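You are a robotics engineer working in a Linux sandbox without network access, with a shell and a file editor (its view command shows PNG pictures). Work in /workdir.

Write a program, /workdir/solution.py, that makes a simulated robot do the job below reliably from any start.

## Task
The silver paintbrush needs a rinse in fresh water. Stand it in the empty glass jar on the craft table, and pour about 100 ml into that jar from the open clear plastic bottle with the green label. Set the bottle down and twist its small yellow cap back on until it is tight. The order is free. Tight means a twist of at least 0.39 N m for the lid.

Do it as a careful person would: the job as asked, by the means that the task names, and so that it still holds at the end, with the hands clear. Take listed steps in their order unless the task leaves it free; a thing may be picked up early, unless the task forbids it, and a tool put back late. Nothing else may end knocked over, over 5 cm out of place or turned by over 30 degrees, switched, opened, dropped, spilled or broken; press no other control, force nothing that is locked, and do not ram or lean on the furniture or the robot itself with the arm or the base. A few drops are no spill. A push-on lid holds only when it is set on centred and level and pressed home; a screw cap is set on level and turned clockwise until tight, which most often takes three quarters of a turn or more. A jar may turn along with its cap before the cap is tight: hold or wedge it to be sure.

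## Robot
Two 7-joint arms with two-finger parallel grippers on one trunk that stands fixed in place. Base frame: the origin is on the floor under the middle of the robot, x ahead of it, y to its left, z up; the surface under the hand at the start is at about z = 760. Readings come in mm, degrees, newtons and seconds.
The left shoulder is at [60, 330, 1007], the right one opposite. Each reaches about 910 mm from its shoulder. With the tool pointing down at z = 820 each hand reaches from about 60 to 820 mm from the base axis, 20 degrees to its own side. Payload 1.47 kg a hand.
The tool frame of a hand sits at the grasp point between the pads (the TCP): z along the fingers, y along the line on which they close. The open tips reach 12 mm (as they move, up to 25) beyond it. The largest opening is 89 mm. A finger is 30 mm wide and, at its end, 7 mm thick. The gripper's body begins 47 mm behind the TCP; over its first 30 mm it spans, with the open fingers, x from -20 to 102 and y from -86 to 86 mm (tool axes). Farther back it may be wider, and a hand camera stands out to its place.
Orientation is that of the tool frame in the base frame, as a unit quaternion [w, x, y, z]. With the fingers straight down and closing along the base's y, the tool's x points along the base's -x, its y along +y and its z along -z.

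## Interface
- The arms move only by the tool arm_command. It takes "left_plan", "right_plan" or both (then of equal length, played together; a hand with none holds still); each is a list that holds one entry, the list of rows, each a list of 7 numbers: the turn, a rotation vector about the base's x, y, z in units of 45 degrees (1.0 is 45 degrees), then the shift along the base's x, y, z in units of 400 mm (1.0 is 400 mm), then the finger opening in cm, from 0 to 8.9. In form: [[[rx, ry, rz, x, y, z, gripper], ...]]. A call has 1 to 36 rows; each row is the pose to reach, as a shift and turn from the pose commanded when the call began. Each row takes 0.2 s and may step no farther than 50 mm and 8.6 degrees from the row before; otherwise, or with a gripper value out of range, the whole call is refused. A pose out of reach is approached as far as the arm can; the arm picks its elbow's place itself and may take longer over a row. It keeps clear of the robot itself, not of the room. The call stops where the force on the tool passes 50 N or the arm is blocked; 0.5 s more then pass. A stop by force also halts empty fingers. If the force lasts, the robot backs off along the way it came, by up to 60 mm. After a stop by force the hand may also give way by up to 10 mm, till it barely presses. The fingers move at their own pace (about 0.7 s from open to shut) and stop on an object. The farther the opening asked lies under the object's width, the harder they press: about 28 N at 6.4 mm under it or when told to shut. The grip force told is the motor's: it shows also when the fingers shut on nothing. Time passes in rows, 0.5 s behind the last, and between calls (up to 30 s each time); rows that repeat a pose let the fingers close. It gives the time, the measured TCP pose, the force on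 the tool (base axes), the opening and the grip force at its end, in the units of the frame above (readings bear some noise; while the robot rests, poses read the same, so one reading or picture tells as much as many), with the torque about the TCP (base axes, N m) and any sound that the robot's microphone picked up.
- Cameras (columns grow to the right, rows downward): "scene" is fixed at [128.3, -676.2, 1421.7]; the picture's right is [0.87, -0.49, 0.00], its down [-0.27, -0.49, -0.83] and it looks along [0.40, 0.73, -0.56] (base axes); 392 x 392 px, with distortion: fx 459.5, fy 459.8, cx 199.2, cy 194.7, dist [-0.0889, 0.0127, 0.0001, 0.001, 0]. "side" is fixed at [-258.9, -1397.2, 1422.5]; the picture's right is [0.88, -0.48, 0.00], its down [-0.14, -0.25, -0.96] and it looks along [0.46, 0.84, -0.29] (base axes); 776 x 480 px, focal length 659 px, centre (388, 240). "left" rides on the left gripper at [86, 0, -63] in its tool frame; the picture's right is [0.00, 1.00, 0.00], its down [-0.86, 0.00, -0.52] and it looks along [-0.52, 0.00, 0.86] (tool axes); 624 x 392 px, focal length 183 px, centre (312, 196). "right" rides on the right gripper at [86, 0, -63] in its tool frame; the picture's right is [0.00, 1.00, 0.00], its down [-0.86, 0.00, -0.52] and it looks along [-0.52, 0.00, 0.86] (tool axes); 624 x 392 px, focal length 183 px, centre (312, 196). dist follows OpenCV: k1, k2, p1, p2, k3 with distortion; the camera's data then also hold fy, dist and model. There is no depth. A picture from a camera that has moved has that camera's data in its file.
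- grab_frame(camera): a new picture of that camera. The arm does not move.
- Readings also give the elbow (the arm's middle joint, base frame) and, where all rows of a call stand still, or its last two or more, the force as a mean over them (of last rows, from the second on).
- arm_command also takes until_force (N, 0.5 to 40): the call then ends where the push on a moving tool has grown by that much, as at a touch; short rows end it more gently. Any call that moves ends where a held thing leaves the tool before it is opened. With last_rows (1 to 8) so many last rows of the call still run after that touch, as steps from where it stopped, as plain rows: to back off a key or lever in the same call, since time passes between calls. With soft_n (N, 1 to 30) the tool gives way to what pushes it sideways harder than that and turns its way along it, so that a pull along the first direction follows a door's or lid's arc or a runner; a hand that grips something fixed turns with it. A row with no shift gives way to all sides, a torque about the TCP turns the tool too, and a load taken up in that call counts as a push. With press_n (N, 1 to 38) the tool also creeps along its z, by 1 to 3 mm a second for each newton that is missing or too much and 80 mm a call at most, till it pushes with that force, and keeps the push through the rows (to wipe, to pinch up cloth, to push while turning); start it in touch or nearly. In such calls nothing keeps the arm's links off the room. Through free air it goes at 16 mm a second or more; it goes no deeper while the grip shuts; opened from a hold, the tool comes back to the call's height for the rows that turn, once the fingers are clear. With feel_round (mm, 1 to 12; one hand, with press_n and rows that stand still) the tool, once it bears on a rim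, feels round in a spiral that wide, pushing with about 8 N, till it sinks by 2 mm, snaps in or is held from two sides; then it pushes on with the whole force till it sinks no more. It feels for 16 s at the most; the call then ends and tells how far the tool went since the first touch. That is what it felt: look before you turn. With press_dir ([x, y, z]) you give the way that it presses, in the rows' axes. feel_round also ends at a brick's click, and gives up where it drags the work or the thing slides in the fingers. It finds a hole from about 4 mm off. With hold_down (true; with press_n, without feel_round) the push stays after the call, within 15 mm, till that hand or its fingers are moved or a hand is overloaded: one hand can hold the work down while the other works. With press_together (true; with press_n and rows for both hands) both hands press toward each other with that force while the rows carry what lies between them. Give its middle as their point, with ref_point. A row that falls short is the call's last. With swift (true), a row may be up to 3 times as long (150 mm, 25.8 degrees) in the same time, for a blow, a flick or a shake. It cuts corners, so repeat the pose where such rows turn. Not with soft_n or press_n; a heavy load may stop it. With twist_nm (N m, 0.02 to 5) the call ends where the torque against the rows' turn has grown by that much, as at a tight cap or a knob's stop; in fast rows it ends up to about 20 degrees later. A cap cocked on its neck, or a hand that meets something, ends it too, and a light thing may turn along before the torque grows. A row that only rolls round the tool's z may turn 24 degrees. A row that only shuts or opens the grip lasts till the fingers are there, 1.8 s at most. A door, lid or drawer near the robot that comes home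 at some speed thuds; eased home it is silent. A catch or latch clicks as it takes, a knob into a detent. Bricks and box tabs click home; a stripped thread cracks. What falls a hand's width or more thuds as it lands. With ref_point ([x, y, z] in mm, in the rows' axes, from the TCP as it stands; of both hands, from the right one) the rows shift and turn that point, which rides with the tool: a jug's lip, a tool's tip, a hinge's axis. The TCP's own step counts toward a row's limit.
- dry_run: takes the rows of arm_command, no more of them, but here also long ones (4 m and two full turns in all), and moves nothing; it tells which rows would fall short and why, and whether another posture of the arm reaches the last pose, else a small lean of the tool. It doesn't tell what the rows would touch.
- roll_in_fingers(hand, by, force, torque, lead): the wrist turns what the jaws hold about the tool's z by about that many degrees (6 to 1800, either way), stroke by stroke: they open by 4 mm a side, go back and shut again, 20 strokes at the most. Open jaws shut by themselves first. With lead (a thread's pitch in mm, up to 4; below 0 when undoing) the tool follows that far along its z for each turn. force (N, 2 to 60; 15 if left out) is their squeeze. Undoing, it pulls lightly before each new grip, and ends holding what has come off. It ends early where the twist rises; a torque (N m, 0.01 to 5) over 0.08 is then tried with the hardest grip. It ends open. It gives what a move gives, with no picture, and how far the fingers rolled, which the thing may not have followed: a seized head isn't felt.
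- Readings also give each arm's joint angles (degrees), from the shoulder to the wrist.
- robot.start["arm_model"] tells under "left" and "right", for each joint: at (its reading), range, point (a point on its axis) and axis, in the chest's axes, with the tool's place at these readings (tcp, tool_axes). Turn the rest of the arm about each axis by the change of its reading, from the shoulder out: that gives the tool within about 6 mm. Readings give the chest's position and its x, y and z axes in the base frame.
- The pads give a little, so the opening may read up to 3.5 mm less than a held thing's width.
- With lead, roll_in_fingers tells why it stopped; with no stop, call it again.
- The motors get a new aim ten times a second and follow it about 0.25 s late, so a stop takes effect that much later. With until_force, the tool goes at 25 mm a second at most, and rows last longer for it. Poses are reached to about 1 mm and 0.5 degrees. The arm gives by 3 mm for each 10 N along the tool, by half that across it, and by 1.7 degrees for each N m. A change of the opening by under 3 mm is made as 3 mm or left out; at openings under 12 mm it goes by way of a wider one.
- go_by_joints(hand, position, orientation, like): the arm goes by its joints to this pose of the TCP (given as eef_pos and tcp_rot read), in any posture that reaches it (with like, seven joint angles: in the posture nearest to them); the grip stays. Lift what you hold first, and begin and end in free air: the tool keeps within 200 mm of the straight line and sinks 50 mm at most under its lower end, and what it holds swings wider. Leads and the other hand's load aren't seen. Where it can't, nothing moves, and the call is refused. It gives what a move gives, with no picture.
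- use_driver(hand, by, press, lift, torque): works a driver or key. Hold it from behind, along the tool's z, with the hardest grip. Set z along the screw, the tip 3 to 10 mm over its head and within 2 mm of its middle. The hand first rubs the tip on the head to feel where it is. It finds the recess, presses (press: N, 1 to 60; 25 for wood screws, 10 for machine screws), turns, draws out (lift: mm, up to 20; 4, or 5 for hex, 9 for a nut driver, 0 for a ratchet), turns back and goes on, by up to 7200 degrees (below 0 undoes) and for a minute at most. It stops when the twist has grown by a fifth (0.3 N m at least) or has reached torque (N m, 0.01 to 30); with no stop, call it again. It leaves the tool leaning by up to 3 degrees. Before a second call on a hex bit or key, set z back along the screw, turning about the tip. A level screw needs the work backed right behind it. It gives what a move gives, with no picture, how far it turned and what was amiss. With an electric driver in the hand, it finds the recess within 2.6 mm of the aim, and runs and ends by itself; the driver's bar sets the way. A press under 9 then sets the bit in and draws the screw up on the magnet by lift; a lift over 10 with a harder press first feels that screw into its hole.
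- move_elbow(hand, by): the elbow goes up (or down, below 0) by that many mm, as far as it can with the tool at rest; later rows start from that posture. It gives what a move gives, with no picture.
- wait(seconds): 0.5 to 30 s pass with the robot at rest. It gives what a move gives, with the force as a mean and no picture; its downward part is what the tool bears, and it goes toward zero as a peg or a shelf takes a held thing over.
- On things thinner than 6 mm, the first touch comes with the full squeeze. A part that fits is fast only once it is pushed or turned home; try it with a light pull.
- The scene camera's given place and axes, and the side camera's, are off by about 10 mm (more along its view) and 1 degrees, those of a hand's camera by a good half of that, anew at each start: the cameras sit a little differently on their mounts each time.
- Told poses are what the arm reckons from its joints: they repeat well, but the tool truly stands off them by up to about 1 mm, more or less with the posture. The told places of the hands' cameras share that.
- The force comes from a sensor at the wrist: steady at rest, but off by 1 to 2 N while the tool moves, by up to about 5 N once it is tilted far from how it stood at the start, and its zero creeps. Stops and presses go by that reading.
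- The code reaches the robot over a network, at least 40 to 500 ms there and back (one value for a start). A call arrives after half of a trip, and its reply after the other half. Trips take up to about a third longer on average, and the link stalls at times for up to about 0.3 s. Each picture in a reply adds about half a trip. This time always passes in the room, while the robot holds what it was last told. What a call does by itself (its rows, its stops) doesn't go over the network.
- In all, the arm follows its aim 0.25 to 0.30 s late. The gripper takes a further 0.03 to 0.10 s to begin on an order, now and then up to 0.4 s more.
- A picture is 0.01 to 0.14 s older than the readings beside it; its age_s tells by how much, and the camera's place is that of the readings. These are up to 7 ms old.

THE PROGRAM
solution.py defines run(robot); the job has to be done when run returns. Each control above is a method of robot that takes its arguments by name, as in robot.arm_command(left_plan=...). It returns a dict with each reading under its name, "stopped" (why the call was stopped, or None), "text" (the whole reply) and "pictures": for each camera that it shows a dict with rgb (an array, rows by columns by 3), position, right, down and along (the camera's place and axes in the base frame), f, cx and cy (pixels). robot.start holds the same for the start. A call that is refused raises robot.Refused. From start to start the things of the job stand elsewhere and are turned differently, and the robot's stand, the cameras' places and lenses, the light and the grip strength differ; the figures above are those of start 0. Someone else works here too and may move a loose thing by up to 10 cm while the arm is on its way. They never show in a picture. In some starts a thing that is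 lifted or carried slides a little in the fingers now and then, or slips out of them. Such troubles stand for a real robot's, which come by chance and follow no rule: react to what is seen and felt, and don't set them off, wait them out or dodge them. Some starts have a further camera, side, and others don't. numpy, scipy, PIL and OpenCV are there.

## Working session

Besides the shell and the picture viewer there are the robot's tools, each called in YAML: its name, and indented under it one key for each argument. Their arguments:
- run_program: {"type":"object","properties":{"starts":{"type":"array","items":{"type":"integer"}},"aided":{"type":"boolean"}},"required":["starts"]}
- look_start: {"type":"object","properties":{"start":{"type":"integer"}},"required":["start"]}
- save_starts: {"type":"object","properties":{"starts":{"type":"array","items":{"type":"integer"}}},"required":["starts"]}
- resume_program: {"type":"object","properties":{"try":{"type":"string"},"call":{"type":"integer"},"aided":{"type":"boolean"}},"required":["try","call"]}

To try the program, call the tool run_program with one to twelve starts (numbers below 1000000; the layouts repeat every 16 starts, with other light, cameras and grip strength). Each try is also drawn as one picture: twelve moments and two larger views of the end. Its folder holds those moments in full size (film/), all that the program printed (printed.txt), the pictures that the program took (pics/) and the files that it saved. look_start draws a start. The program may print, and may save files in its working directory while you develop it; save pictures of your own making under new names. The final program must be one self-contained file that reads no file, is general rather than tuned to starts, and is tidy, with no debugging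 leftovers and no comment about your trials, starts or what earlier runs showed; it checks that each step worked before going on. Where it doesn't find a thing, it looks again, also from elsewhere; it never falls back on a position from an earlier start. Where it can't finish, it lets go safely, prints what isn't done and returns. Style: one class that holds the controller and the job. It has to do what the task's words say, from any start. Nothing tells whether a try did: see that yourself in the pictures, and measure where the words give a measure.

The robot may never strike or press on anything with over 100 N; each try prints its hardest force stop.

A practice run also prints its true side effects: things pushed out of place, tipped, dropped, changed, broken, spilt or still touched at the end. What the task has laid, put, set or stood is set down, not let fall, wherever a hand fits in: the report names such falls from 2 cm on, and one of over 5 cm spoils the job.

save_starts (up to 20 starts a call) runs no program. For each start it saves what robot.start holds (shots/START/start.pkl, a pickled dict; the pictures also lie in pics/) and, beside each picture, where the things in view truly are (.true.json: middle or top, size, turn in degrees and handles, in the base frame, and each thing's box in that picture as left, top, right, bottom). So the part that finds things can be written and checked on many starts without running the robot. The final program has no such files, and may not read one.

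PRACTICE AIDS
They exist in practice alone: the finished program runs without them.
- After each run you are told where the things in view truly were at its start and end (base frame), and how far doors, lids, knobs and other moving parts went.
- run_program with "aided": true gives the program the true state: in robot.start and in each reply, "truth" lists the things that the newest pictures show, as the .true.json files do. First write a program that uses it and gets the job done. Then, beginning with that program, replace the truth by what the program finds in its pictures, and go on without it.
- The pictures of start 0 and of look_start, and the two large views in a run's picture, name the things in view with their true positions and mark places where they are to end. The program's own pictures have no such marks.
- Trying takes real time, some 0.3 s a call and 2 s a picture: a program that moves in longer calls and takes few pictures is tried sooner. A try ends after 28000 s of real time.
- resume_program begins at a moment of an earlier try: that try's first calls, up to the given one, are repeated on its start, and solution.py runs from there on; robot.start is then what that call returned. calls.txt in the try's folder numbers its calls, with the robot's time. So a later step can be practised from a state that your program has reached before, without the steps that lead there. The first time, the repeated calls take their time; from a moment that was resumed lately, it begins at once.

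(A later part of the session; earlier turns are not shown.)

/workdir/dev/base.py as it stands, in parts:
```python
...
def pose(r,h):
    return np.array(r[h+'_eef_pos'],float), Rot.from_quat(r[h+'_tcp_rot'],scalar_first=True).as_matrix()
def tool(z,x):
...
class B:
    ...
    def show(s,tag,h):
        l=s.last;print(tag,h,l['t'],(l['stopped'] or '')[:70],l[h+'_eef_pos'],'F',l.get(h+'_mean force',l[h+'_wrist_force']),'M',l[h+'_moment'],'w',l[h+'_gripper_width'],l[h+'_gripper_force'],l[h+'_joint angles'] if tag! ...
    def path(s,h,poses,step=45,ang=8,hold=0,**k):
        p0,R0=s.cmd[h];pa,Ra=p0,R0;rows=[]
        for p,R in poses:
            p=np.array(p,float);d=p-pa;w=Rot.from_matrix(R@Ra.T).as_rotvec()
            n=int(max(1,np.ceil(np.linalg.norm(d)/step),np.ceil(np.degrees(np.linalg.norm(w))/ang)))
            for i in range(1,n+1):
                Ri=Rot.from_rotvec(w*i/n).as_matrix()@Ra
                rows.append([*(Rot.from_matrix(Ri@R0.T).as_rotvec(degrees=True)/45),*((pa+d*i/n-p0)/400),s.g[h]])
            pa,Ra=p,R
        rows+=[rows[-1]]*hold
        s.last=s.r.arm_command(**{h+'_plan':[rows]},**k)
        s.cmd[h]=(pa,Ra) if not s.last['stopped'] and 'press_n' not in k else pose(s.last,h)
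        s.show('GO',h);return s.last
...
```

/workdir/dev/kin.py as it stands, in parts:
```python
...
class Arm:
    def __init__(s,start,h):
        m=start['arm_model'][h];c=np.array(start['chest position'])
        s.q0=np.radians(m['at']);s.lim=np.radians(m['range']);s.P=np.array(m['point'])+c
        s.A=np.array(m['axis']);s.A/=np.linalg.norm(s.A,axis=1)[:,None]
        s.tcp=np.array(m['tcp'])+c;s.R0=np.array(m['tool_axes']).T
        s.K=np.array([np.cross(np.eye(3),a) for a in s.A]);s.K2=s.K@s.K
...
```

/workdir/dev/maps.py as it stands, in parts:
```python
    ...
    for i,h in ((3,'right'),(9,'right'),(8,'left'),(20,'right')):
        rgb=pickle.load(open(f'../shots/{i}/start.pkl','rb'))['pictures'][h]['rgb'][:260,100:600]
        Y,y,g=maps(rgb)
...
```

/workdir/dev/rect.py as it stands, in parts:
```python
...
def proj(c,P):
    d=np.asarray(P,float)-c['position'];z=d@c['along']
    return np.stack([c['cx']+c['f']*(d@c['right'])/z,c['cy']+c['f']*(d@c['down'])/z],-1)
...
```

View /workdir/dev/m.png

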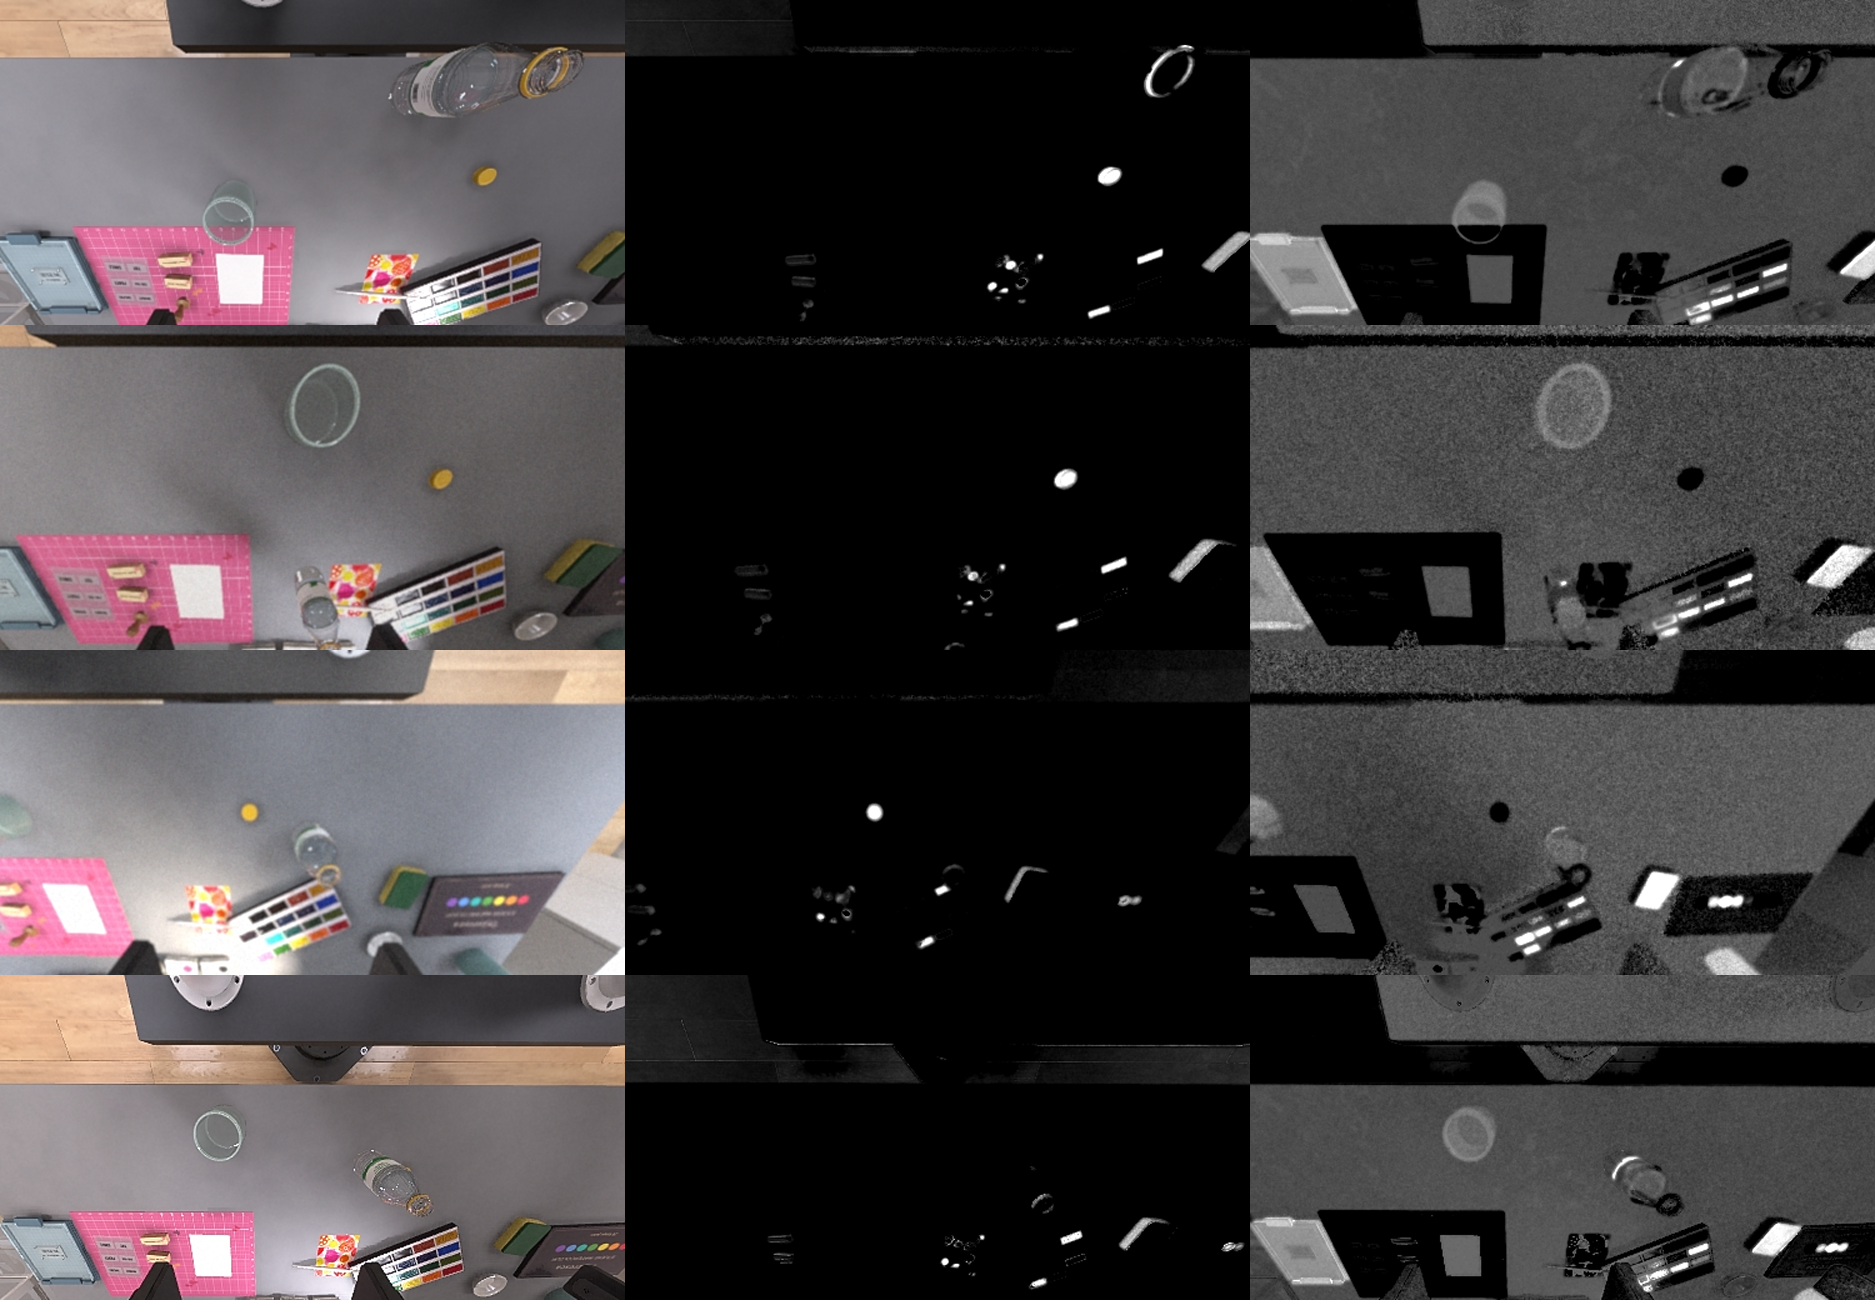

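```bash
cd /workdir; cat > dev/core.py <<'EOF'
"""Pour 100 ml of water into the jar, cap the bottle and stand the paintbrush in the jar.

Lengths are in mm, angles in degrees unless said otherwise, and a pose is (position, axes).
"""
import cv2
import numpy as np
from scipy.ndimage import gaussian_filter, map_coordinates
from scipy.optimize import least_squares
from scipy.spatial.transform import Rotation

UP = np.array([0.0, 0.0, 1.0])
SIDE = {"left": 1, "right": -1}
OTHER = {"left": "right", "right": "left"}
TABLE = 760.0
OPEN = 89.0

# The things of the job.
DOSE = 100.0
BOTTLE_OUTLINE = ([0, 130, 187, 194, 195, 202, 203, 213], [32, 32, 13, 13, 16, 16, 13, 13])
LIP_HEIGHT, LIP_RADIUS = 213.0, 12.0
JAR_HEIGHT = 100.0
BRUSH_LENGTH = 213.0
SOLIDS = {"bottle": [(33, 145), (25, 170), (18, 218)], "jar": [(44, 101)]}

# Balls (x, y, z, radius) that fill a hand, in its tool frame.
HAND = np.array([
    [0, 36, -72, 24], [0, -36, -72, 24], [0, 0, -72, 26], [0, 22, -105, 36], [0, -22, -105, 36],
    [0, 0, -140, 43], [0, 0, -175, 45], [0, 0, -212, 48], [0, 0, -250, 50],
    [-45, 0, -115, 26], [87, 0, -64, 20], [62, 0, -100, 15]], float)
FINGER = np.array([[7, 4, 12, 9], [-7, 4, 12, 9], [0, 8, -12, 15], [0, 20, -32, 15]], float)

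# The hand camera's nominal mount, and the outline of one open finger, in the tool frame.
MOUNT = np.array([86.2, 0.0, -63.2])
MOUNT_AXES = np.array([[0, 1, 0], [-0.8563, 0, -0.5165], [-0.5165, 0, 0.8563]])
FINGER_EDGES = np.array([
    [[-14.74, -44.4, 9], [-14.74, -44.4, -18]], [[10, -44.4, 13.3], [-10, -44.4, 13.3]],
    [[15.58, -49.3, 12.2], [15.58, -46, 12.2]], [[15.58, -51.2, 0], [15.58, -51.2, 10]],
    [[8.24, -57.71, -22], [8.24, -57.71, -7]], [[8.66, -73.3, -42], [8.66, -67.33, -36]]])


def unit(v):
    return v / np.linalg.norm(v, axis=-1, keepdims=True)


def heading(angle):
    a = np.radians(angle)
    return np.stack([np.cos(a), np.sin(a), np.zeros_like(a)], -1)


def turn(axis, angle):
    return Rotation.from_rotvec(unit(axis) * np.radians(angle)).as_matrix()


def axes(along, camera_side):
    """Tool axes with the fingers along one direction and the camera toward another."""
    z = unit(along)
    x = unit(camera_side - z * (camera_side @ z))
    return np.column_stack([x, np.cross(z, x), z])


def sample(image, uv):
    return map_coordinates(image, [uv[..., 1], uv[..., 0]], order=1, mode="nearest")


class BrushRinser:
    def __init__(self, robot):
        self.robot = robot
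        self.now = robot.start
        self.aim = {hand: self.pose(hand) for hand in SIDE}
        self.opening = {hand: self.now[hand + "_gripper_width"] for hand in SIDE}
        self.model = robot.start["arm_model"]
        self.chest = np.array(robot.start["chest position"])
        self.mount_error = {hand: np.zeros(6) for hand in SIDE}
        self.camera_shift = {}
        for hand in SIDE:
            place, tool = self.pose(hand)
            told = robot.start["pictures"][hand]["position"]
            self.camera_shift[hand] = place + tool @ MOUNT - told
        self.at = {}
        self.poured = 0.0

    # ---------------------------------------------------------------- moving

    def call(self, control, **arguments):
        reply = getattr(self.robot, control)(**arguments)
        if "t" in reply:
            self.now = reply
        return reply

    def pose(self, hand):
        tool = Rotation.from_quat(self.now[hand + "_tcp_rot"], scalar_first=True).as_matrix()
        return np.array(self.now[hand + "_eef_pos"], float), tool

    def joints(self, hand):
        return np.radians(self.now[hand + "_joint angles"])

    def width(self, hand):
        return self.now[hand + "_gripper_width"]

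    def rows(self, hand, poses, origin):
        return [[*Rotation.from_matrix(tool @ origin[1].T).as_rotvec(degrees=True) / 45,
                 *(place - origin[0]) / 400, self.opening[hand] / 10] for place, tool in poses]

    def move(self, hand, poses, step=45.0, swing=8.0, **stops):
        """Go through the poses in straight lines; tell whether the move ran to its end."""
        way = [self.aim[hand]]
        for place, tool in poses:
            start, start_tool = way[-1]
            spin = Rotation.from_matrix(tool @ start_tool.T).as_rotvec()
            count = int(max(np.linalg.norm(place - start) / step,
                            np.degrees(np.linalg.norm(spin)) / swing)) + 1
            way += [(start + (place - start) * k / count,
                     Rotation.from_rotvec(spin * k / count).as_matrix() @ start_tool)
                    for k in range(1, count + 1)]
        for first in range(1, len(way), 36):
            part = way[first:first + 36]
            plan = {hand + "_plan": [self.rows(hand, part, self.aim[hand])]}
            if self.call("arm_command", **plan, **stops)["stopped"]:
                self.aim[hand] = self.pose(hand)
                return False
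            self.aim[hand] = part[-1]
        return True

    def go(self, hand, poses, **pace):
        """A move through free air, which has to arrive."""
        if not self.move(hand, poses, **pace):
            raise RuntimeError(f"the {hand} hand was stopped: {self.now['stopped']}")
        if np.linalg.norm(self.pose(hand)[0] - poses[-1][0]) > 6:
            self.aim[hand] = self.pose(hand)
            raise RuntimeError(f"the {hand} hand fell short")

    def shifted(self, hand, shift):
        return self.aim[hand][0] + shift, self.aim[hand][1]

    def grip(self, hand, opening):
        self.opening[hand] = opening
        self.move(hand, [self.aim[hand]])
        return self.width(hand)

    def lift_force(self, hand, seconds=0.5):
        return self.call("wait", seconds=seconds)[hand + "_mean force"][2]

    # ---------------------------------------------------------------- planning

    def chain(self, hand, q):
        """TCP, tool axes, joint points and joint axes for many postures (radians) at once."""
        model = self.model[hand]
        spin = np.tile(np.eye(3), (len(q), 1, 1))
        shift = np.tile(self.chest, (len(q), 1))
        points, hinges = [], []
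        for angle, point, axis in zip((q - np.radians(model["at"])).T,
                                      np.array(model["point"]), unit(np.array(model["axis"]))):
            points.append(spin @ point + shift)
            hinges.append(spin @ axis)
            spin = spin @ Rotation.from_rotvec(angle[:, None] * axis).as_matrix()
            shift = points[-1] - spin @ point
        return (spin @ model["tcp"] + shift, spin @ np.transpose(model["tool_axes"]),
                np.stack(points, 1), np.stack(hinges, 1))

    def solve(self, hand, q, places, tools, rounds, centring=0.0):
        """Postures near q that reach the poses by the least joint motion, and what is missed."""
        low, high = np.radians(self.model[hand]["range"]).T
        for _ in range(rounds):
            tcp, tool, points, hinges = self.chain(hand, q)
            spin = Rotation.from_matrix(tools @ tool.transpose(0, 2, 1)).as_rotvec()
            miss = np.concatenate([(places - tcp) / 300, spin], 1)
            rates = np.concatenate([np.cross(hinges, tcp[:, None] - points) / 300, hinges], 2)
            pull = -centring * ((2 * q - low - high) / (high - low)) ** 5
            rest = miss - np.einsum("nji,nj->ni", rates, pull)
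            gram = rates.transpose(0, 2, 1) @ rates + 1e-3 * np.eye(6)
            change = pull + (rates @ np.linalg.solve(gram, rest[..., None]))[..., 0]
            change /= np.maximum(1, np.abs(change).max(1, keepdims=True) / 0.4)
            q = np.clip(q + change, low, high)
        return q, np.abs(miss).max(1)

    def balls(self, hand, q, opening):
        """Centres and radii of balls that fill fingers, hand, forearm and upper arm."""
        tcp, tool, points, hinges = self.chain(hand, q)
        finger = FINGER + [0, opening / 2, 0, 0]
        parts = np.vstack([finger, finger * [1, -1, 1, 1], HAND])
        near = tcp[:, None] + parts[:, :3] @ tool.transpose(0, 2, 1)
        shoulder, elbow, wrist = points[:, 1], points[:, 3], points[:, 5]
        bend = elbow + (wrist - elbow) * 0.05
        bend = wrist + hinges[:, 4] * np.sum((bend - wrist) * hinges[:, 4], 1, keepdims=True)
        arm = [wrist + (bend - wrist) * k for k in (0, 0.2, 0.4, 0.6, 0.8)]
        arm += [elbow + (shoulder - elbow) * k for k in (0, 0.3, 0.6)]
        radii = np.r_[parts[:, 3], 56, 52, 52, 55, 62, 85, 75, 75]
        return np.concatenate([near, np.stack(arm, 1)], 1), radii

    def surroundings(self, hand, other_posture=None):
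        """Balls that fill the other arm, both pedestals and the mast."""
        other = OTHER[hand]
        q = self.joints(other) if other_posture is None else other_posture
        centres, radii = self.balls(other, q[None], self.opening[other])
        fixed = [[60, 330 * side, z, 75] for side in (1, -1) for z in (800, 900, 1000)]
        fixed += [[-100, 0, z, 50] for z in range(800, 1500, 80)]
        return np.vstack([np.column_stack([centres[0], radii]), fixed])

    def clearance(self, hand, q, opening, robot_balls, things, load=None):
        """Least distance of each posture from table, far furniture, things and robot."""
        centres, radii = self.balls(hand, q, opening)
        out = np.hypot(centres[..., 0], centres[..., 1])
        height = centres[..., 2] - TABLE
        clutter = np.where(out > 780, 65, 28)
        gaps = [(height - radii - clutter)[:, 2 * len(FINGER):],
                np.where(height + radii > 440, 780, 880) - out - radii]
        if load is not None:
            centres = np.concatenate([load[..., :3], centres], 1)
            radii = np.r_[load[0, :, 3], radii]
        for name in things:
            out = np.linalg.norm(centres[..., :2] - self.at[name][:2], axis=-1)
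            for radius, top in SOLIDS[name]:
                over = np.maximum(centres[..., 2] - TABLE - top, 0)
                gaps.append(np.hypot(np.maximum(out - radius, 0), over) - radii)
        outer = centres[:, :-2]
        squares = (np.sum(outer ** 2, -1)[..., None] + np.sum(robot_balls[:, :3] ** 2, -1)
                   - 2 * outer @ robot_balls[:, :3].T)
        gaps.append((np.sqrt(np.abs(squares)) - robot_balls[:, 3]).min(-1) - radii[:-2])
        return np.min([gap.min(1) for gap in gaps], 0)

    def plan(self, hand, options, opening, things, other_posture=None, on_the_spot=False):
        """Rank the options, each a way through poses, with the posture to begin it in.

        An option may carry a load (balls in the tool frame) from its pose number "loaded" on.
        """
        current = self.joints(hand)
        low, high = np.radians(self.model[hand]["range"]).T
        robot_balls = self.surroundings(hand, other_posture)
        places = np.array([[pose[0] for pose in option["way"]] for option in options])
        tools = np.array([[pose[1] for pose in option["way"]] for option in options])
        loads = np.array([option.get("load", [[0, 0, -100, 1]]) for option in options], float)

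        if on_the_spot:
            which = np.arange(len(options))
            q, miss = self.solve(hand, np.tile(current, (len(which), 1)), places[:, 0], tools[:, 0], 6)
        else:
            _, firsts, entry = np.unique(np.c_[places[:, 0], tools[:, 0].reshape(-1, 9)].round(3),
                                         axis=0, return_index=True, return_inverse=True)
            seeds = np.array([current] + [np.radians([base, 10, 0, 110, roll, 80, spin])
                                          for base in (-40, 40) for roll in (-100, 0, 100)
                                          for spin in (-120, 0, 120)])
            goal = np.repeat(firsts, len(seeds))
            q = np.tile(seeds, (len(firsts), 1))
            q, _ = self.solve(hand, q, places[goal, 0], tools[goal, 0], 20, centring=0.25)
            q, miss = self.solve(hand, q, places[goal, 0], tools[goal, 0], 4)
            grouped = q.reshape(len(firsts), len(seeds), 7)
            alike = np.abs(grouped[:, :, None] - grouped[:, None]).max(-1) < 0.35
            alike &= (miss < 0.01).reshape(len(firsts), 1, len(seeds))
            miss[np.tril(alike, -1).any(-1).ravel()] = 1
            everything = [name for name in SOLIDS if name in self.at]
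            start_gap = self.clearance(hand, current[None], self.opening[hand], robot_balls, everything)
            for share in np.linspace(0.1, 1, 10):
                gap = self.clearance(hand, current + share * (q - current), self.opening[hand],
                                     robot_balls, everything)
                miss[gap < min(20, start_gap[0] - 2)] = 1
            pick = (entry.reshape(-1, 1) * len(seeds) + np.arange(len(seeds))).ravel()
            which = np.repeat(np.arange(len(options)), len(seeds))
            q, miss = q[pick], miss[pick]

        q, which = q[miss < 0.01], which[miss < 0.01]
        begin = q.copy()
        worst = np.tile([1e3, 1e3, 0.0], (len(q), 1))
        for leg in range(1, places.shape[1]):
            shift = places[:, leg] - places[:, leg - 1]
            spin = Rotation.from_matrix(tools[:, leg] @ tools[:, leg - 1].transpose(0, 2, 1)).as_rotvec()
            size = np.maximum(np.linalg.norm(shift, axis=1) / 40, np.linalg.norm(spin, axis=1) / 0.17)
            count = int(size[which].max(initial=0)) + 1
            for k in range(1, count + 1):
                if not len(q):
                    return []
                place = (places[:, leg - 1] + shift * k / count)[which]
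                tool = (Rotation.from_rotvec(spin * k / count).as_matrix() @ tools[:, leg - 1])[which]
                before = q
                q, miss = self.solve(hand, q, place, tool, 3)
                load = None
                if leg > options[0].get("loaded", np.inf):
                    load = loads[which]
                    load[..., :3] = place[:, None] + load[..., :3] @ tool.transpose(0, 2, 1)
                gap = self.clearance(hand, q, opening, robot_balls, things, load)
                slack = np.degrees(np.minimum(q - low, high - q))
                slack[:, 3] = np.minimum(slack[:, 3], np.degrees(q[:, 3]) - 32)
                rate = np.abs(q - before).max(1) / np.maximum(size[which] / count, 0.1)
                worst = np.c_[np.minimum(worst[:, 0], gap), np.minimum(worst[:, 1], slack.min(1)),
                              np.maximum(worst[:, 2], rate)]
                fine = (miss < 0.01) & (gap > 1) & (slack.min(1) > 2)
                q, which, begin, worst = q[fine], which[fine], begin[fine], worst[fine]
        cost = (6 * np.maximum(0, 1 - worst[:, 0] / 30) ** 2 + 4 * np.maximum(0, 1 - worst[:, 1] / 25) ** 2
                + 3 * worst[:, 2] + 0.12 * np.abs(begin - current).sum(1))
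        ranked = [dict(options[i], hand=hand, begin=start, end=end, worst=low_marks,
                       cost=c + options[i].get("cost", 0))
                  for i, start, end, c, low_marks in zip(which, begin, q, cost, worst)]
        return sorted(ranked, key=lambda plan: plan["cost"])

    def enter(self, plans):
        """Take up the first pose of the best plan that the robot agrees to; return that plan."""
        for plan in sorted(plans, key=lambda plan: plan["cost"])[:8]:
            hand, way = plan["hand"], plan["way"]
            quaternion = Rotation.from_matrix(way[0][1]).as_quat(scalar_first=True)
            try:
                self.call("go_by_joints", hand=hand, position=way[0][0].tolist(),
                          orientation=quaternion.tolist(), like=np.degrees(plan["begin"]).tolist())
            except self.robot.Refused:
                continue
            self.aim[hand] = way[0]
            if self.now["stopped"]:
                self.aim[hand] = self.pose(hand)
                raise RuntimeError(f"the {hand} hand was stopped: {self.now['stopped']}")
            trial = {hand + "_plan": [self.rows(hand, way[1:], way[0])]}
            if "fall short" not in self.call("dry_run", **trial)["text"]:
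                return plan
        raise RuntimeError("no clear way was found")

    def park_pose(self, hand):
        side = SIDE[hand]
        return np.array([330.0, 470.0 * side, 1150.0]), axes(-UP, heading(180 + 65 * side))

    def park(self, hand):
        pose = self.park_pose(hand)
        if np.linalg.norm(self.aim[hand][0] - pose[0]) > 5:
            self.enter(self.plan(hand, [{"way": [pose, pose]}], self.opening[hand], []))

    # ---------------------------------------------------------------- ways

    @staticmethod
    def bottle_way(foot, angle):
        """High above, in front of and round the bottle, with the fingers nearly level."""
        ahead = heading(angle)
        tool = axes(ahead - 0.12 * UP, UP)
        hold = foot + 82 * UP + 5 * ahead
        return [(hold - 85 * ahead + 250 * UP, tool), (hold - 85 * ahead + 45 * UP, tool), (hold, tool)]

    @staticmethod
    def pour_pose(jar, angle, tilt):
        """The pose that tips the bottle forward with its lip low over the jar's middle."""
        ahead = heading(angle)
        back = np.interp(tilt, [0, 45, 85], [60, 6, 9])
        heights = np.arange(LIP_HEIGHT + 1)
        along, across = heights - LIP_HEIGHT, np.interp(heights, *BOTTLE_OUTLINE) - LIP_RADIUS
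        sin, cos = np.sin(np.radians(tilt)), np.cos(np.radians(tilt))
        spare = np.interp(tilt, [0, 40, 70], [35, 30, 14])
        floor = np.interp(along * sin + across * cos - back, [-100, -52], [45, JAR_HEIGHT + spare])
        lip = jar - back * ahead + np.max(floor - along * cos + across * sin) * UP
        tip = turn(np.cross(UP, ahead), tilt)
        reach = (LIP_HEIGHT - 82) * UP + (LIP_RADIUS - 5) * ahead
        return lip - tip @ reach, tip @ axes(ahead - 0.12 * UP, UP)

    def pour_plans(self):
        options = []
        pours = {angle: [self.pour_pose(self.at["jar"], angle, tilt) for tilt in (0, 25, 50, 75, 100)]
                 for angle in range(0, 360, 15)}
        for angle in range(0, 360, 15):
            way = self.bottle_way(self.at["bottle"], angle)
            hold, tool = way[-1]
            load = [[*tool.T @ (self.at["bottle"] + height * UP - hold), radius]
                    for height, radius in ((30, 33), (75, 33), (120, 33), (160, 22))]
            for swing in range(-150, 151, 15):
                pour = pours[(angle + swing) % 360]
                options.append({"way": way + [(hold + 140 * UP, tool)] + pour, "load": load, "loaded": 2,
                                "angle": angle, "pour": angle + swing, "cost": abs(swing) / 150})
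        return [plan for hand in SIDE for plan in self.plan(hand, options, OPEN, ["jar"])]

    @staticmethod
    def top_way(place, angle, lean, high):
        """Down onto a cap whose underside is at the place, with the hand leaning toward its camera."""
        side = heading(angle)
        tool = axes(-UP - np.tan(np.radians(lean)) * side, side)
        sin, cos = np.sin(np.radians(lean)), np.cos(np.radians(lean))
        hold = place + (1.5 + 15 * sin * cos) * UP - 25.3 * tool[:, 2]
        top = np.r_[(hold - 140 * tool[:, 2])[:2], TABLE + high]
        return [(top, tool), (hold - 45 * tool[:, 2], tool), (hold, tool)]

    def cap_plans(self, hand):
        options = [{"way": self.top_way(self.at["cap"], angle, lean, 330), "angle": angle, "lean": lean,
                    "cost": lean / 6} for angle in range(0, 360, 15) for lean in (0, 12, 24)]
        return self.plan(hand, options, 52, list(SOLIDS))

    def neck_plans(self, hand, lean, **how):
        neck = self.at["bottle"] + (LIP_HEIGHT - 10) * UP
        options = []
        for angle in range(0, 360, 15):
            way = self.top_way(neck, angle, lean, 360)
            options.append({"way": way + self.top_way(neck, angle, 0, 360)[2:], "angle": angle})
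        return self.plan(hand, options, 48, ["jar"], **how)

    def hold_plans(self, hand, **how):
        options = [{"way": self.bottle_way(self.at["bottle"], angle), "angle": angle}
                   for angle in range(0, 360, 15)]
        return self.plan(hand, options, OPEN, ["jar"], **how)

    @staticmethod
    def brush_grip(end, along, lean, roll, side):
        """The pose that pinches the brush's handle; along points from its end to the bristles."""
        level = unit(along * [1, 1, 0])
        tool = turn(level, roll) @ axes(-UP + np.tan(np.radians(lean)) * level, -side * level)
        spot = end + 55 * along
        sink = 15 * abs(tool[2, 0]) + 22 * abs(tool[2, 1])
        tips = max(spot[2] - 9, TABLE + 1.5 + sink)
        return spot + tool[:, 2] * ((tips - spot[2]) / tool[2, 2] - 25.3), tool

    def stand_way(self, tip, along, camera, angle):
        """Into the jar with a brush whose tip and direction are given in the tool frame."""
        out = heading(angle)
        poses = []
        for lean, across, height in ((20, -10, 245), (20, -10, 120), (26, -26, 35), (33, -29, 8)):
            down = -np.sin(np.radians(lean)) * out - np.cos(np.radians(lean)) * UP
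            tool = axes(down, camera * out) @ axes(along, np.array([0.0, 0.0, 1.0])).T
            poses.append((self.at["jar"] + across * out + height * UP - tool @ tip, tool))
        place, tool = poses[-1]
        return poses + [(place - 45 * tool[:, 2], tool), (place - 60 * tool[:, 2] + 190 * UP, tool)]

    def brush_plans(self, hand):
        end, along = self.at["brush"]
        options = []
        inward = unit((np.array([60.0, 330.0 * SIDE[hand], 0.0]) - end) * [1, 1, 0])
        for lean in (0, 15, 30, -15):
            for roll in (0, 12, -12):
                for side in (1, -1):
                    hold, tool = self.brush_grip(end, along, lean, roll, side)
                    tip, shaft = tool.T @ (end + BRUSH_LENGTH * along - hold), tool.T @ along
                    load = [[*tip - shaft * k, 6] for k in range(0, 220, 35)]
                    for rise, pull in ((240, 0), (130, 130), (200, 60)):
                        raised = hold + rise * UP + (pull > 100) * 0 * inward
                        top = np.r_[(hold + (60 + pull) * inward)[:2], TABLE + 310]
                        way = [(top, tool), (raised, tool), (hold + 70 * UP, tool), (hold, tool),
                               (raised, tool), (top, tool)]
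                        for angle in range(0, 360, 20):
                            options.append({
                                "way": way + self.stand_way(tip, shaft, 1, angle), "load": load, "loaded": 3,
                                "grip": (lean, roll, side), "angle": angle,
                                "cost": abs(lean) / 30 + abs(roll) / 8})
        return self.plan(hand, options, 30, ["bottle"])
EOF
cat > dev/tplan.py <<'EOF'
import sys,pickle,json,glob,time,numpy as np
from core import *
np.set_printoptions(precision=0,suppress=True,linewidth=200)
class Fake:
    def __init__(s,i): s.start=pickle.load(open(f'/workdir/shots/{i}/start.pkl','rb'))
def truth(i):
    T={}
    for f in glob.glob(f'/workdir/shots/{i}/pics/*.true.json'):
        for o in json.load(open(f))['things']:T[o['name']]=o
    return at_from(T)
def at_from(T):
    at={k:np.r_[T[n]['centre'][:2],760.] for k,n in (('jar','rinsing jar'),('bottle','water bottle'),('cap','lid')) if n in T}
    if 'round paintbrush' in T:
        b=T['round paintbrush'];t=np.radians(b['tilt']);d=heading(b['yaw'])*np.cos(t)+UP*np.sin(t)
        at['brush']=(np.array(b['centre'])-106.5*d,d)
    return at
def setq(j,h,q): j.now=dict(j.now);j.now[h+'_joint angles']=np.degrees(q)
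def mk(i):
    j=BrushRinser(Fake(i));j.at=truth(i)
    for h in SIDE:
        p=j.park_pose(h);pl=j.plan(h,[{'way':[p,p]}],89,[]);setq(j,h,pl[0]['begin'])
    return j
def sh(pl,*keys):
    if not pl:return 'NONE'
    p=min(pl,key=lambda p:p['cost']);return f"{p['hand'][0]} n={len(pl)} c={p['cost']:.1f} {[p[k] for k in keys]} w={p['worst']*[1,1,10]}"
if __name__=='__main__':
    for i in range(16):
        t=time.time();j=mk(i)
        if i<2:print(j.now['left_joint angles'],j.now['right_joint angles'])
        print(i,'POUR',sh(j.pour_plans(),'angle','pour'),round(time.time()-t,1))
        for h in SIDE:
            print('    CAP',sh(j.cap_plans(h),'angle','lean'),'| NECK',sh(j.neck_plans(h,0),'angle'),'| HOLD',sh(j.hold_plans(OTHER[h]),'angle'))
        t=time.time();print('    BRUSH',[sh(j.brush_plans(h),'grip','angle') for h in SIDE],round(time.time()-t,1))
EOF
cd dev; time python3 tplan.py
```

```text
[ -11.  -32.  -11.  115.   -6.   96. -136.] [  11.  -35.  -24.  115.  -14.   98. -126.]
0 POUR NONE 0.8
    CAP l n=182 c=0.6 [180, 0] w=[43. 34.  1.] | NECK l n=77 c=0.8 [180] w=[131.  40.   2.] | HOLD NONE
    CAP r n=181 c=0.7 [180, 0] w=[43. 50.  1.] | NECK r n=87 c=0.7 [165] w=[129.  49.   1.] | HOLD NONE
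    BRUSH ['l n=68 c=3.1 [(0, -12, 1), 300] w=[25. 30.  3.]', 'r n=1401 c=0.9 [(0, 0, -1), 320] w=[43. 27.  2.]'] 8.5
[  11.  -35.  -24.  115.  -14.   98. -126.] [  11.  -35.  -24.  115.  -14.   98. -126.]
1 POUR NONE 0.6
    CAP l n=212 c=0.6 [195, 0] w=[43. 37.  1.] | NECK l n=70 c=1.0 [195] w=[143.  34.   2.] | HOLD NONE
    CAP r n=176 c=0.8 [180, 0] w=[43. 48.  1.] | NECK r n=71 c=0.8 [165] w=[144.  43.   2.] | HOLD NONE
    BRUSH ['l n=76 c=2.1 [(-15, 0, 1), 260] w=[45. 17.  3.]', 'r n=837 c=1.0 [(0, 0, -1), 100] w=[39. 25.  2.]'] 5.6
2 POUR NONE 0.5
    CAP l n=102 c=2.7 [150, 0] w=[15. 21.  2.] | NECK l n=48 c=0.8 [150] w=[49. 34.  1.] | HOLD NONE
    CAP r n=19 c=9.2 [300, 24] w=[ 5. 59.  1.] | NECK NONE | HOLD NONE
    BRUSH ['l n=439 c=1.6 [(0, 0, -1), 180] w=[43. 20.  2.]', 'r n=885 c=0.9 [(0, 0, -1), 100] w=[43. 27.  2.]'] 8.4
3 POUR NONE 0.7
    CAP l n=208 c=0.6 [180, 0] w=[43. 34.  1.] | NECK l n=56 c=0.7 [150] w=[144.  34.   1.] | HOLD NONE
    CAP r n=208 c=0.8 [150, 0] w=[43. 58.  1.] | NECK r n=68 c=0.7 [165] w=[143.  34.   1.] | HOLD NONE
    BRUSH ['l n=39 c=6.5 [(0, -12, 1), 320] w=[ 7. 29.  4.]', 'r n=1536 c=0.8 [(0, 0, -1), 240] w=[43. 49.  2.]'] 8.9
4 POUR NONE 0.8
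    CAP l n=73 c=4.3 [30, 12] w=[16. 49.  1.] | NECK l n=72 c=0.7 [180] w=[145.  41.   1.] | HOLD NONE
    CAP r n=46 c=4.2 [120, 12] w=[16. 50.  2.] | NECK r n=85 c=0.7 [150] w=[145.  63.   1.] | HOLD NONE
    BRUSH ['l n=22 c=3.9 [(-15, -12, 1), 220] w=[23. 20.  3.]', 'r n=1040 c=0.9 [(0, 0, -1), 240] w=[43. 34.  2.]'] 5.9
5 POUR NONE 0.5
    CAP l n=175 c=0.8 [225, 0] w=[30. 35.  2.] | NECK l n=61 c=0.6 [165] w=[144.  37.   1.] | HOLD NONE
    CAP r n=161 c=0.8 [120, 0] w=[33. 58.  1.] | NECK r n=66 c=0.7 [195] w=[145.  48.   1.] | HOLD NONE
    BRUSH ['NONE', 'r n=1286 c=0.9 [(0, 0, -1), 260] w=[43. 33.  2.]'] 7.1
6 POUR NONE 0.4
    CAP l n=147 c=1.4 [165, 0] w=[20. 21.  1.] | NECK l n=70 c=0.6 [165] w=[145.  38.   1.] | HOLD NONE
    CAP r n=131 c=1.7 [165, 0] w=[20. 60.  1.] | NECK r n=77 c=0.7 [165] w=[145.  53.   1.] | HOLD NONE
    BRUSH ['l n=116 c=1.6 [(-15, 0, 1), 220] w=[37. 29.  2.]', 'r n=1476 c=0.8 [(0, 0, -1), 260] w=[43. 25.  2.]'] 7.8
7 POUR NONE 0.7
    CAP l n=180 c=0.6 [195, 0] w=[43. 37.  1.] | NECK l n=77 c=0.8 [180] w=[144.  41.   1.] | HOLD NONE
    CAP r n=146 c=0.8 [180, 0] w=[43. 48.  1.] | NECK r n=83 c=0.7 [165] w=[144.  50.   1.] | HOLD NONE
    BRUSH ['l n=60 c=3.3 [(0, -12, 1), 220] w=[20. 25.  2.]', 'r n=894 c=1.0 [(0, 0, -1), 100] w=[43. 25.  2.]'] 5.4
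8 POUR NONE 0.5
    CAP l n=181 c=0.7 [195, 0] w=[42. 24.  2.] | NECK l n=73 c=0.5 [210] w=[144.  43.   1.] | HOLD NONE
    CAP r n=159 c=0.9 [195, 0] w=[42. 44.  2.] | NECK NONE | HOLD NONE
    BRUSH ['l n=401 c=0.9 [(0, 0, 1), 260] w=[31. 35.  2.]', 'r n=1241 c=1.0 [(0, 0, -1), 280] w=[43. 30.  2.]'] 8.1
9 POUR NONE 0.5
    CAP l n=209 c=0.7 [195, 0] w=[43. 24.  2.] | NECK NONE | HOLD NONE
    CAP r n=165 c=0.9 [195, 0] w=[43. 44.  2.] | NECK r n=65 c=1.0 [150] w=[144.  37.   2.] | HOLD NONE
    BRUSH ['l n=84 c=3.0 [(-15, 0, 1), 220] w=[15. 25.  2.]', 'NONE'] 3.0
10 POUR NONE 0.5
    CAP l n=208 c=0.7 [195, 0] w=[43. 24.  2.] | NECK l n=62 c=0.7 [165] w=[144.  35.   1.] | HOLD NONE
    CAP r n=161 c=0.9 [195, 0] w=[43. 44.  2.] | NECK r n=73 c=0.6 [195] w=[144.  45.   1.] | HOLD NONE
    BRUSH ['l n=358 c=0.9 [(0, 0, 1), 260] w=[40. 35.  2.]', 'r n=1258 c=1.0 [(0, 0, -1), 280] w=[43. 32.  2.]'] 7.8
11 POUR NONE 0.6
    CAP l n=132 c=1.2 [15, 0] w=[23. 38.  1.] | NECK NONE | HOLD NONE
    CAP r n=95 c=1.2 [75, 0] w=[25. 48.  1.] | NECK r n=68 c=0.8 [150] w=[144.  45.   2.] | HOLD NONE
    BRUSH ['l n=276 c=2.1 [(-15, 0, 1), 180] w=[32. 17.  3.]', 'r n=427 c=1.8 [(15, 0, -1), 120] w=[25. 29.  2.]'] 3.9
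12 POUR NONE 0.6
    CAP l n=208 c=0.6 [195, 0] w=[43. 33.  1.] | NECK l n=70 c=1.8 [165] w=[143.  19.   4.] | HOLD NONE
    CAP r n=157 c=1.0 [195, 0] w=[43. 33.  2.] | NECK r n=66 c=0.8 [150] w=[144.  51.   2.] | HOLD NONE
    BRUSH ['l n=133 c=2.3 [(-15, 0, 1), 320] w=[45. 18.  3.]', 'r n=462 c=2.0 [(30, 0, -1), 300] w=[32. 32.  2.]'] 4.7
13 POUR NONE 0.5
    CAP l n=192 c=0.6 [180, 0] w=[43. 32.  1.] | NECK l n=77 c=0.7 [180] w=[144.  48.   1.] | HOLD NONE
    CAP r n=174 c=0.8 [180, 0] w=[31. 54.  1.] | NECK r n=80 c=0.6 [180] w=[144.  50.   1.] | HOLD NONE
    BRUSH ['l n=22 c=6.8 [(-15, -12, -1), 320] w=[18.  9.  4.]', 'r n=1010 c=0.9 [(0, 0, -1), 260] w=[42. 35.  2.]'] 5.5
14 POUR NONE 0.6
    CAP l n=33 c=7.8 [15, 12] w=[ 3. 43.  1.] | NECK l n=70 c=0.7 [180] w=[145.  41.   1.] | HOLD NONE
    CAP r n=16 c=7.7 [120, 12] w=[ 3. 57.  1.] | NECK r n=87 c=0.7 [150] w=[145.  58.   1.] | HOLD NONE
    BRUSH ['l n=41 c=2.7 [(0, -12, 1), 300] w=[28. 30.  2.]', 'r n=1586 c=0.8 [(0, 0, -1), 260] w=[43. 33.  2.]'] 7.7
15 POUR NONE 0.6
    CAP l n=101 c=1.9 [45, 0] w=[19. 24.  2.] | NECK l n=68 c=1.4 [195] w=[143.  23.   3.] | HOLD NONE
    CAP r n=62 c=1.8 [105, 0] w=[20. 44.  2.] | NECK r n=66 c=0.9 [165] w=[144.  41.   2.] | HOLD NONE
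    BRUSH ['l n=403 c=2.1 [(-15, 0, 1), 200] w=[21. 30.  2.]', 'r n=135 c=5.1 [(30, 12, -1), 0] w=[14. 34.  2.]'] 4.5
real	2m12.956s
user	2m7.604s
sys	0m5.369s
```

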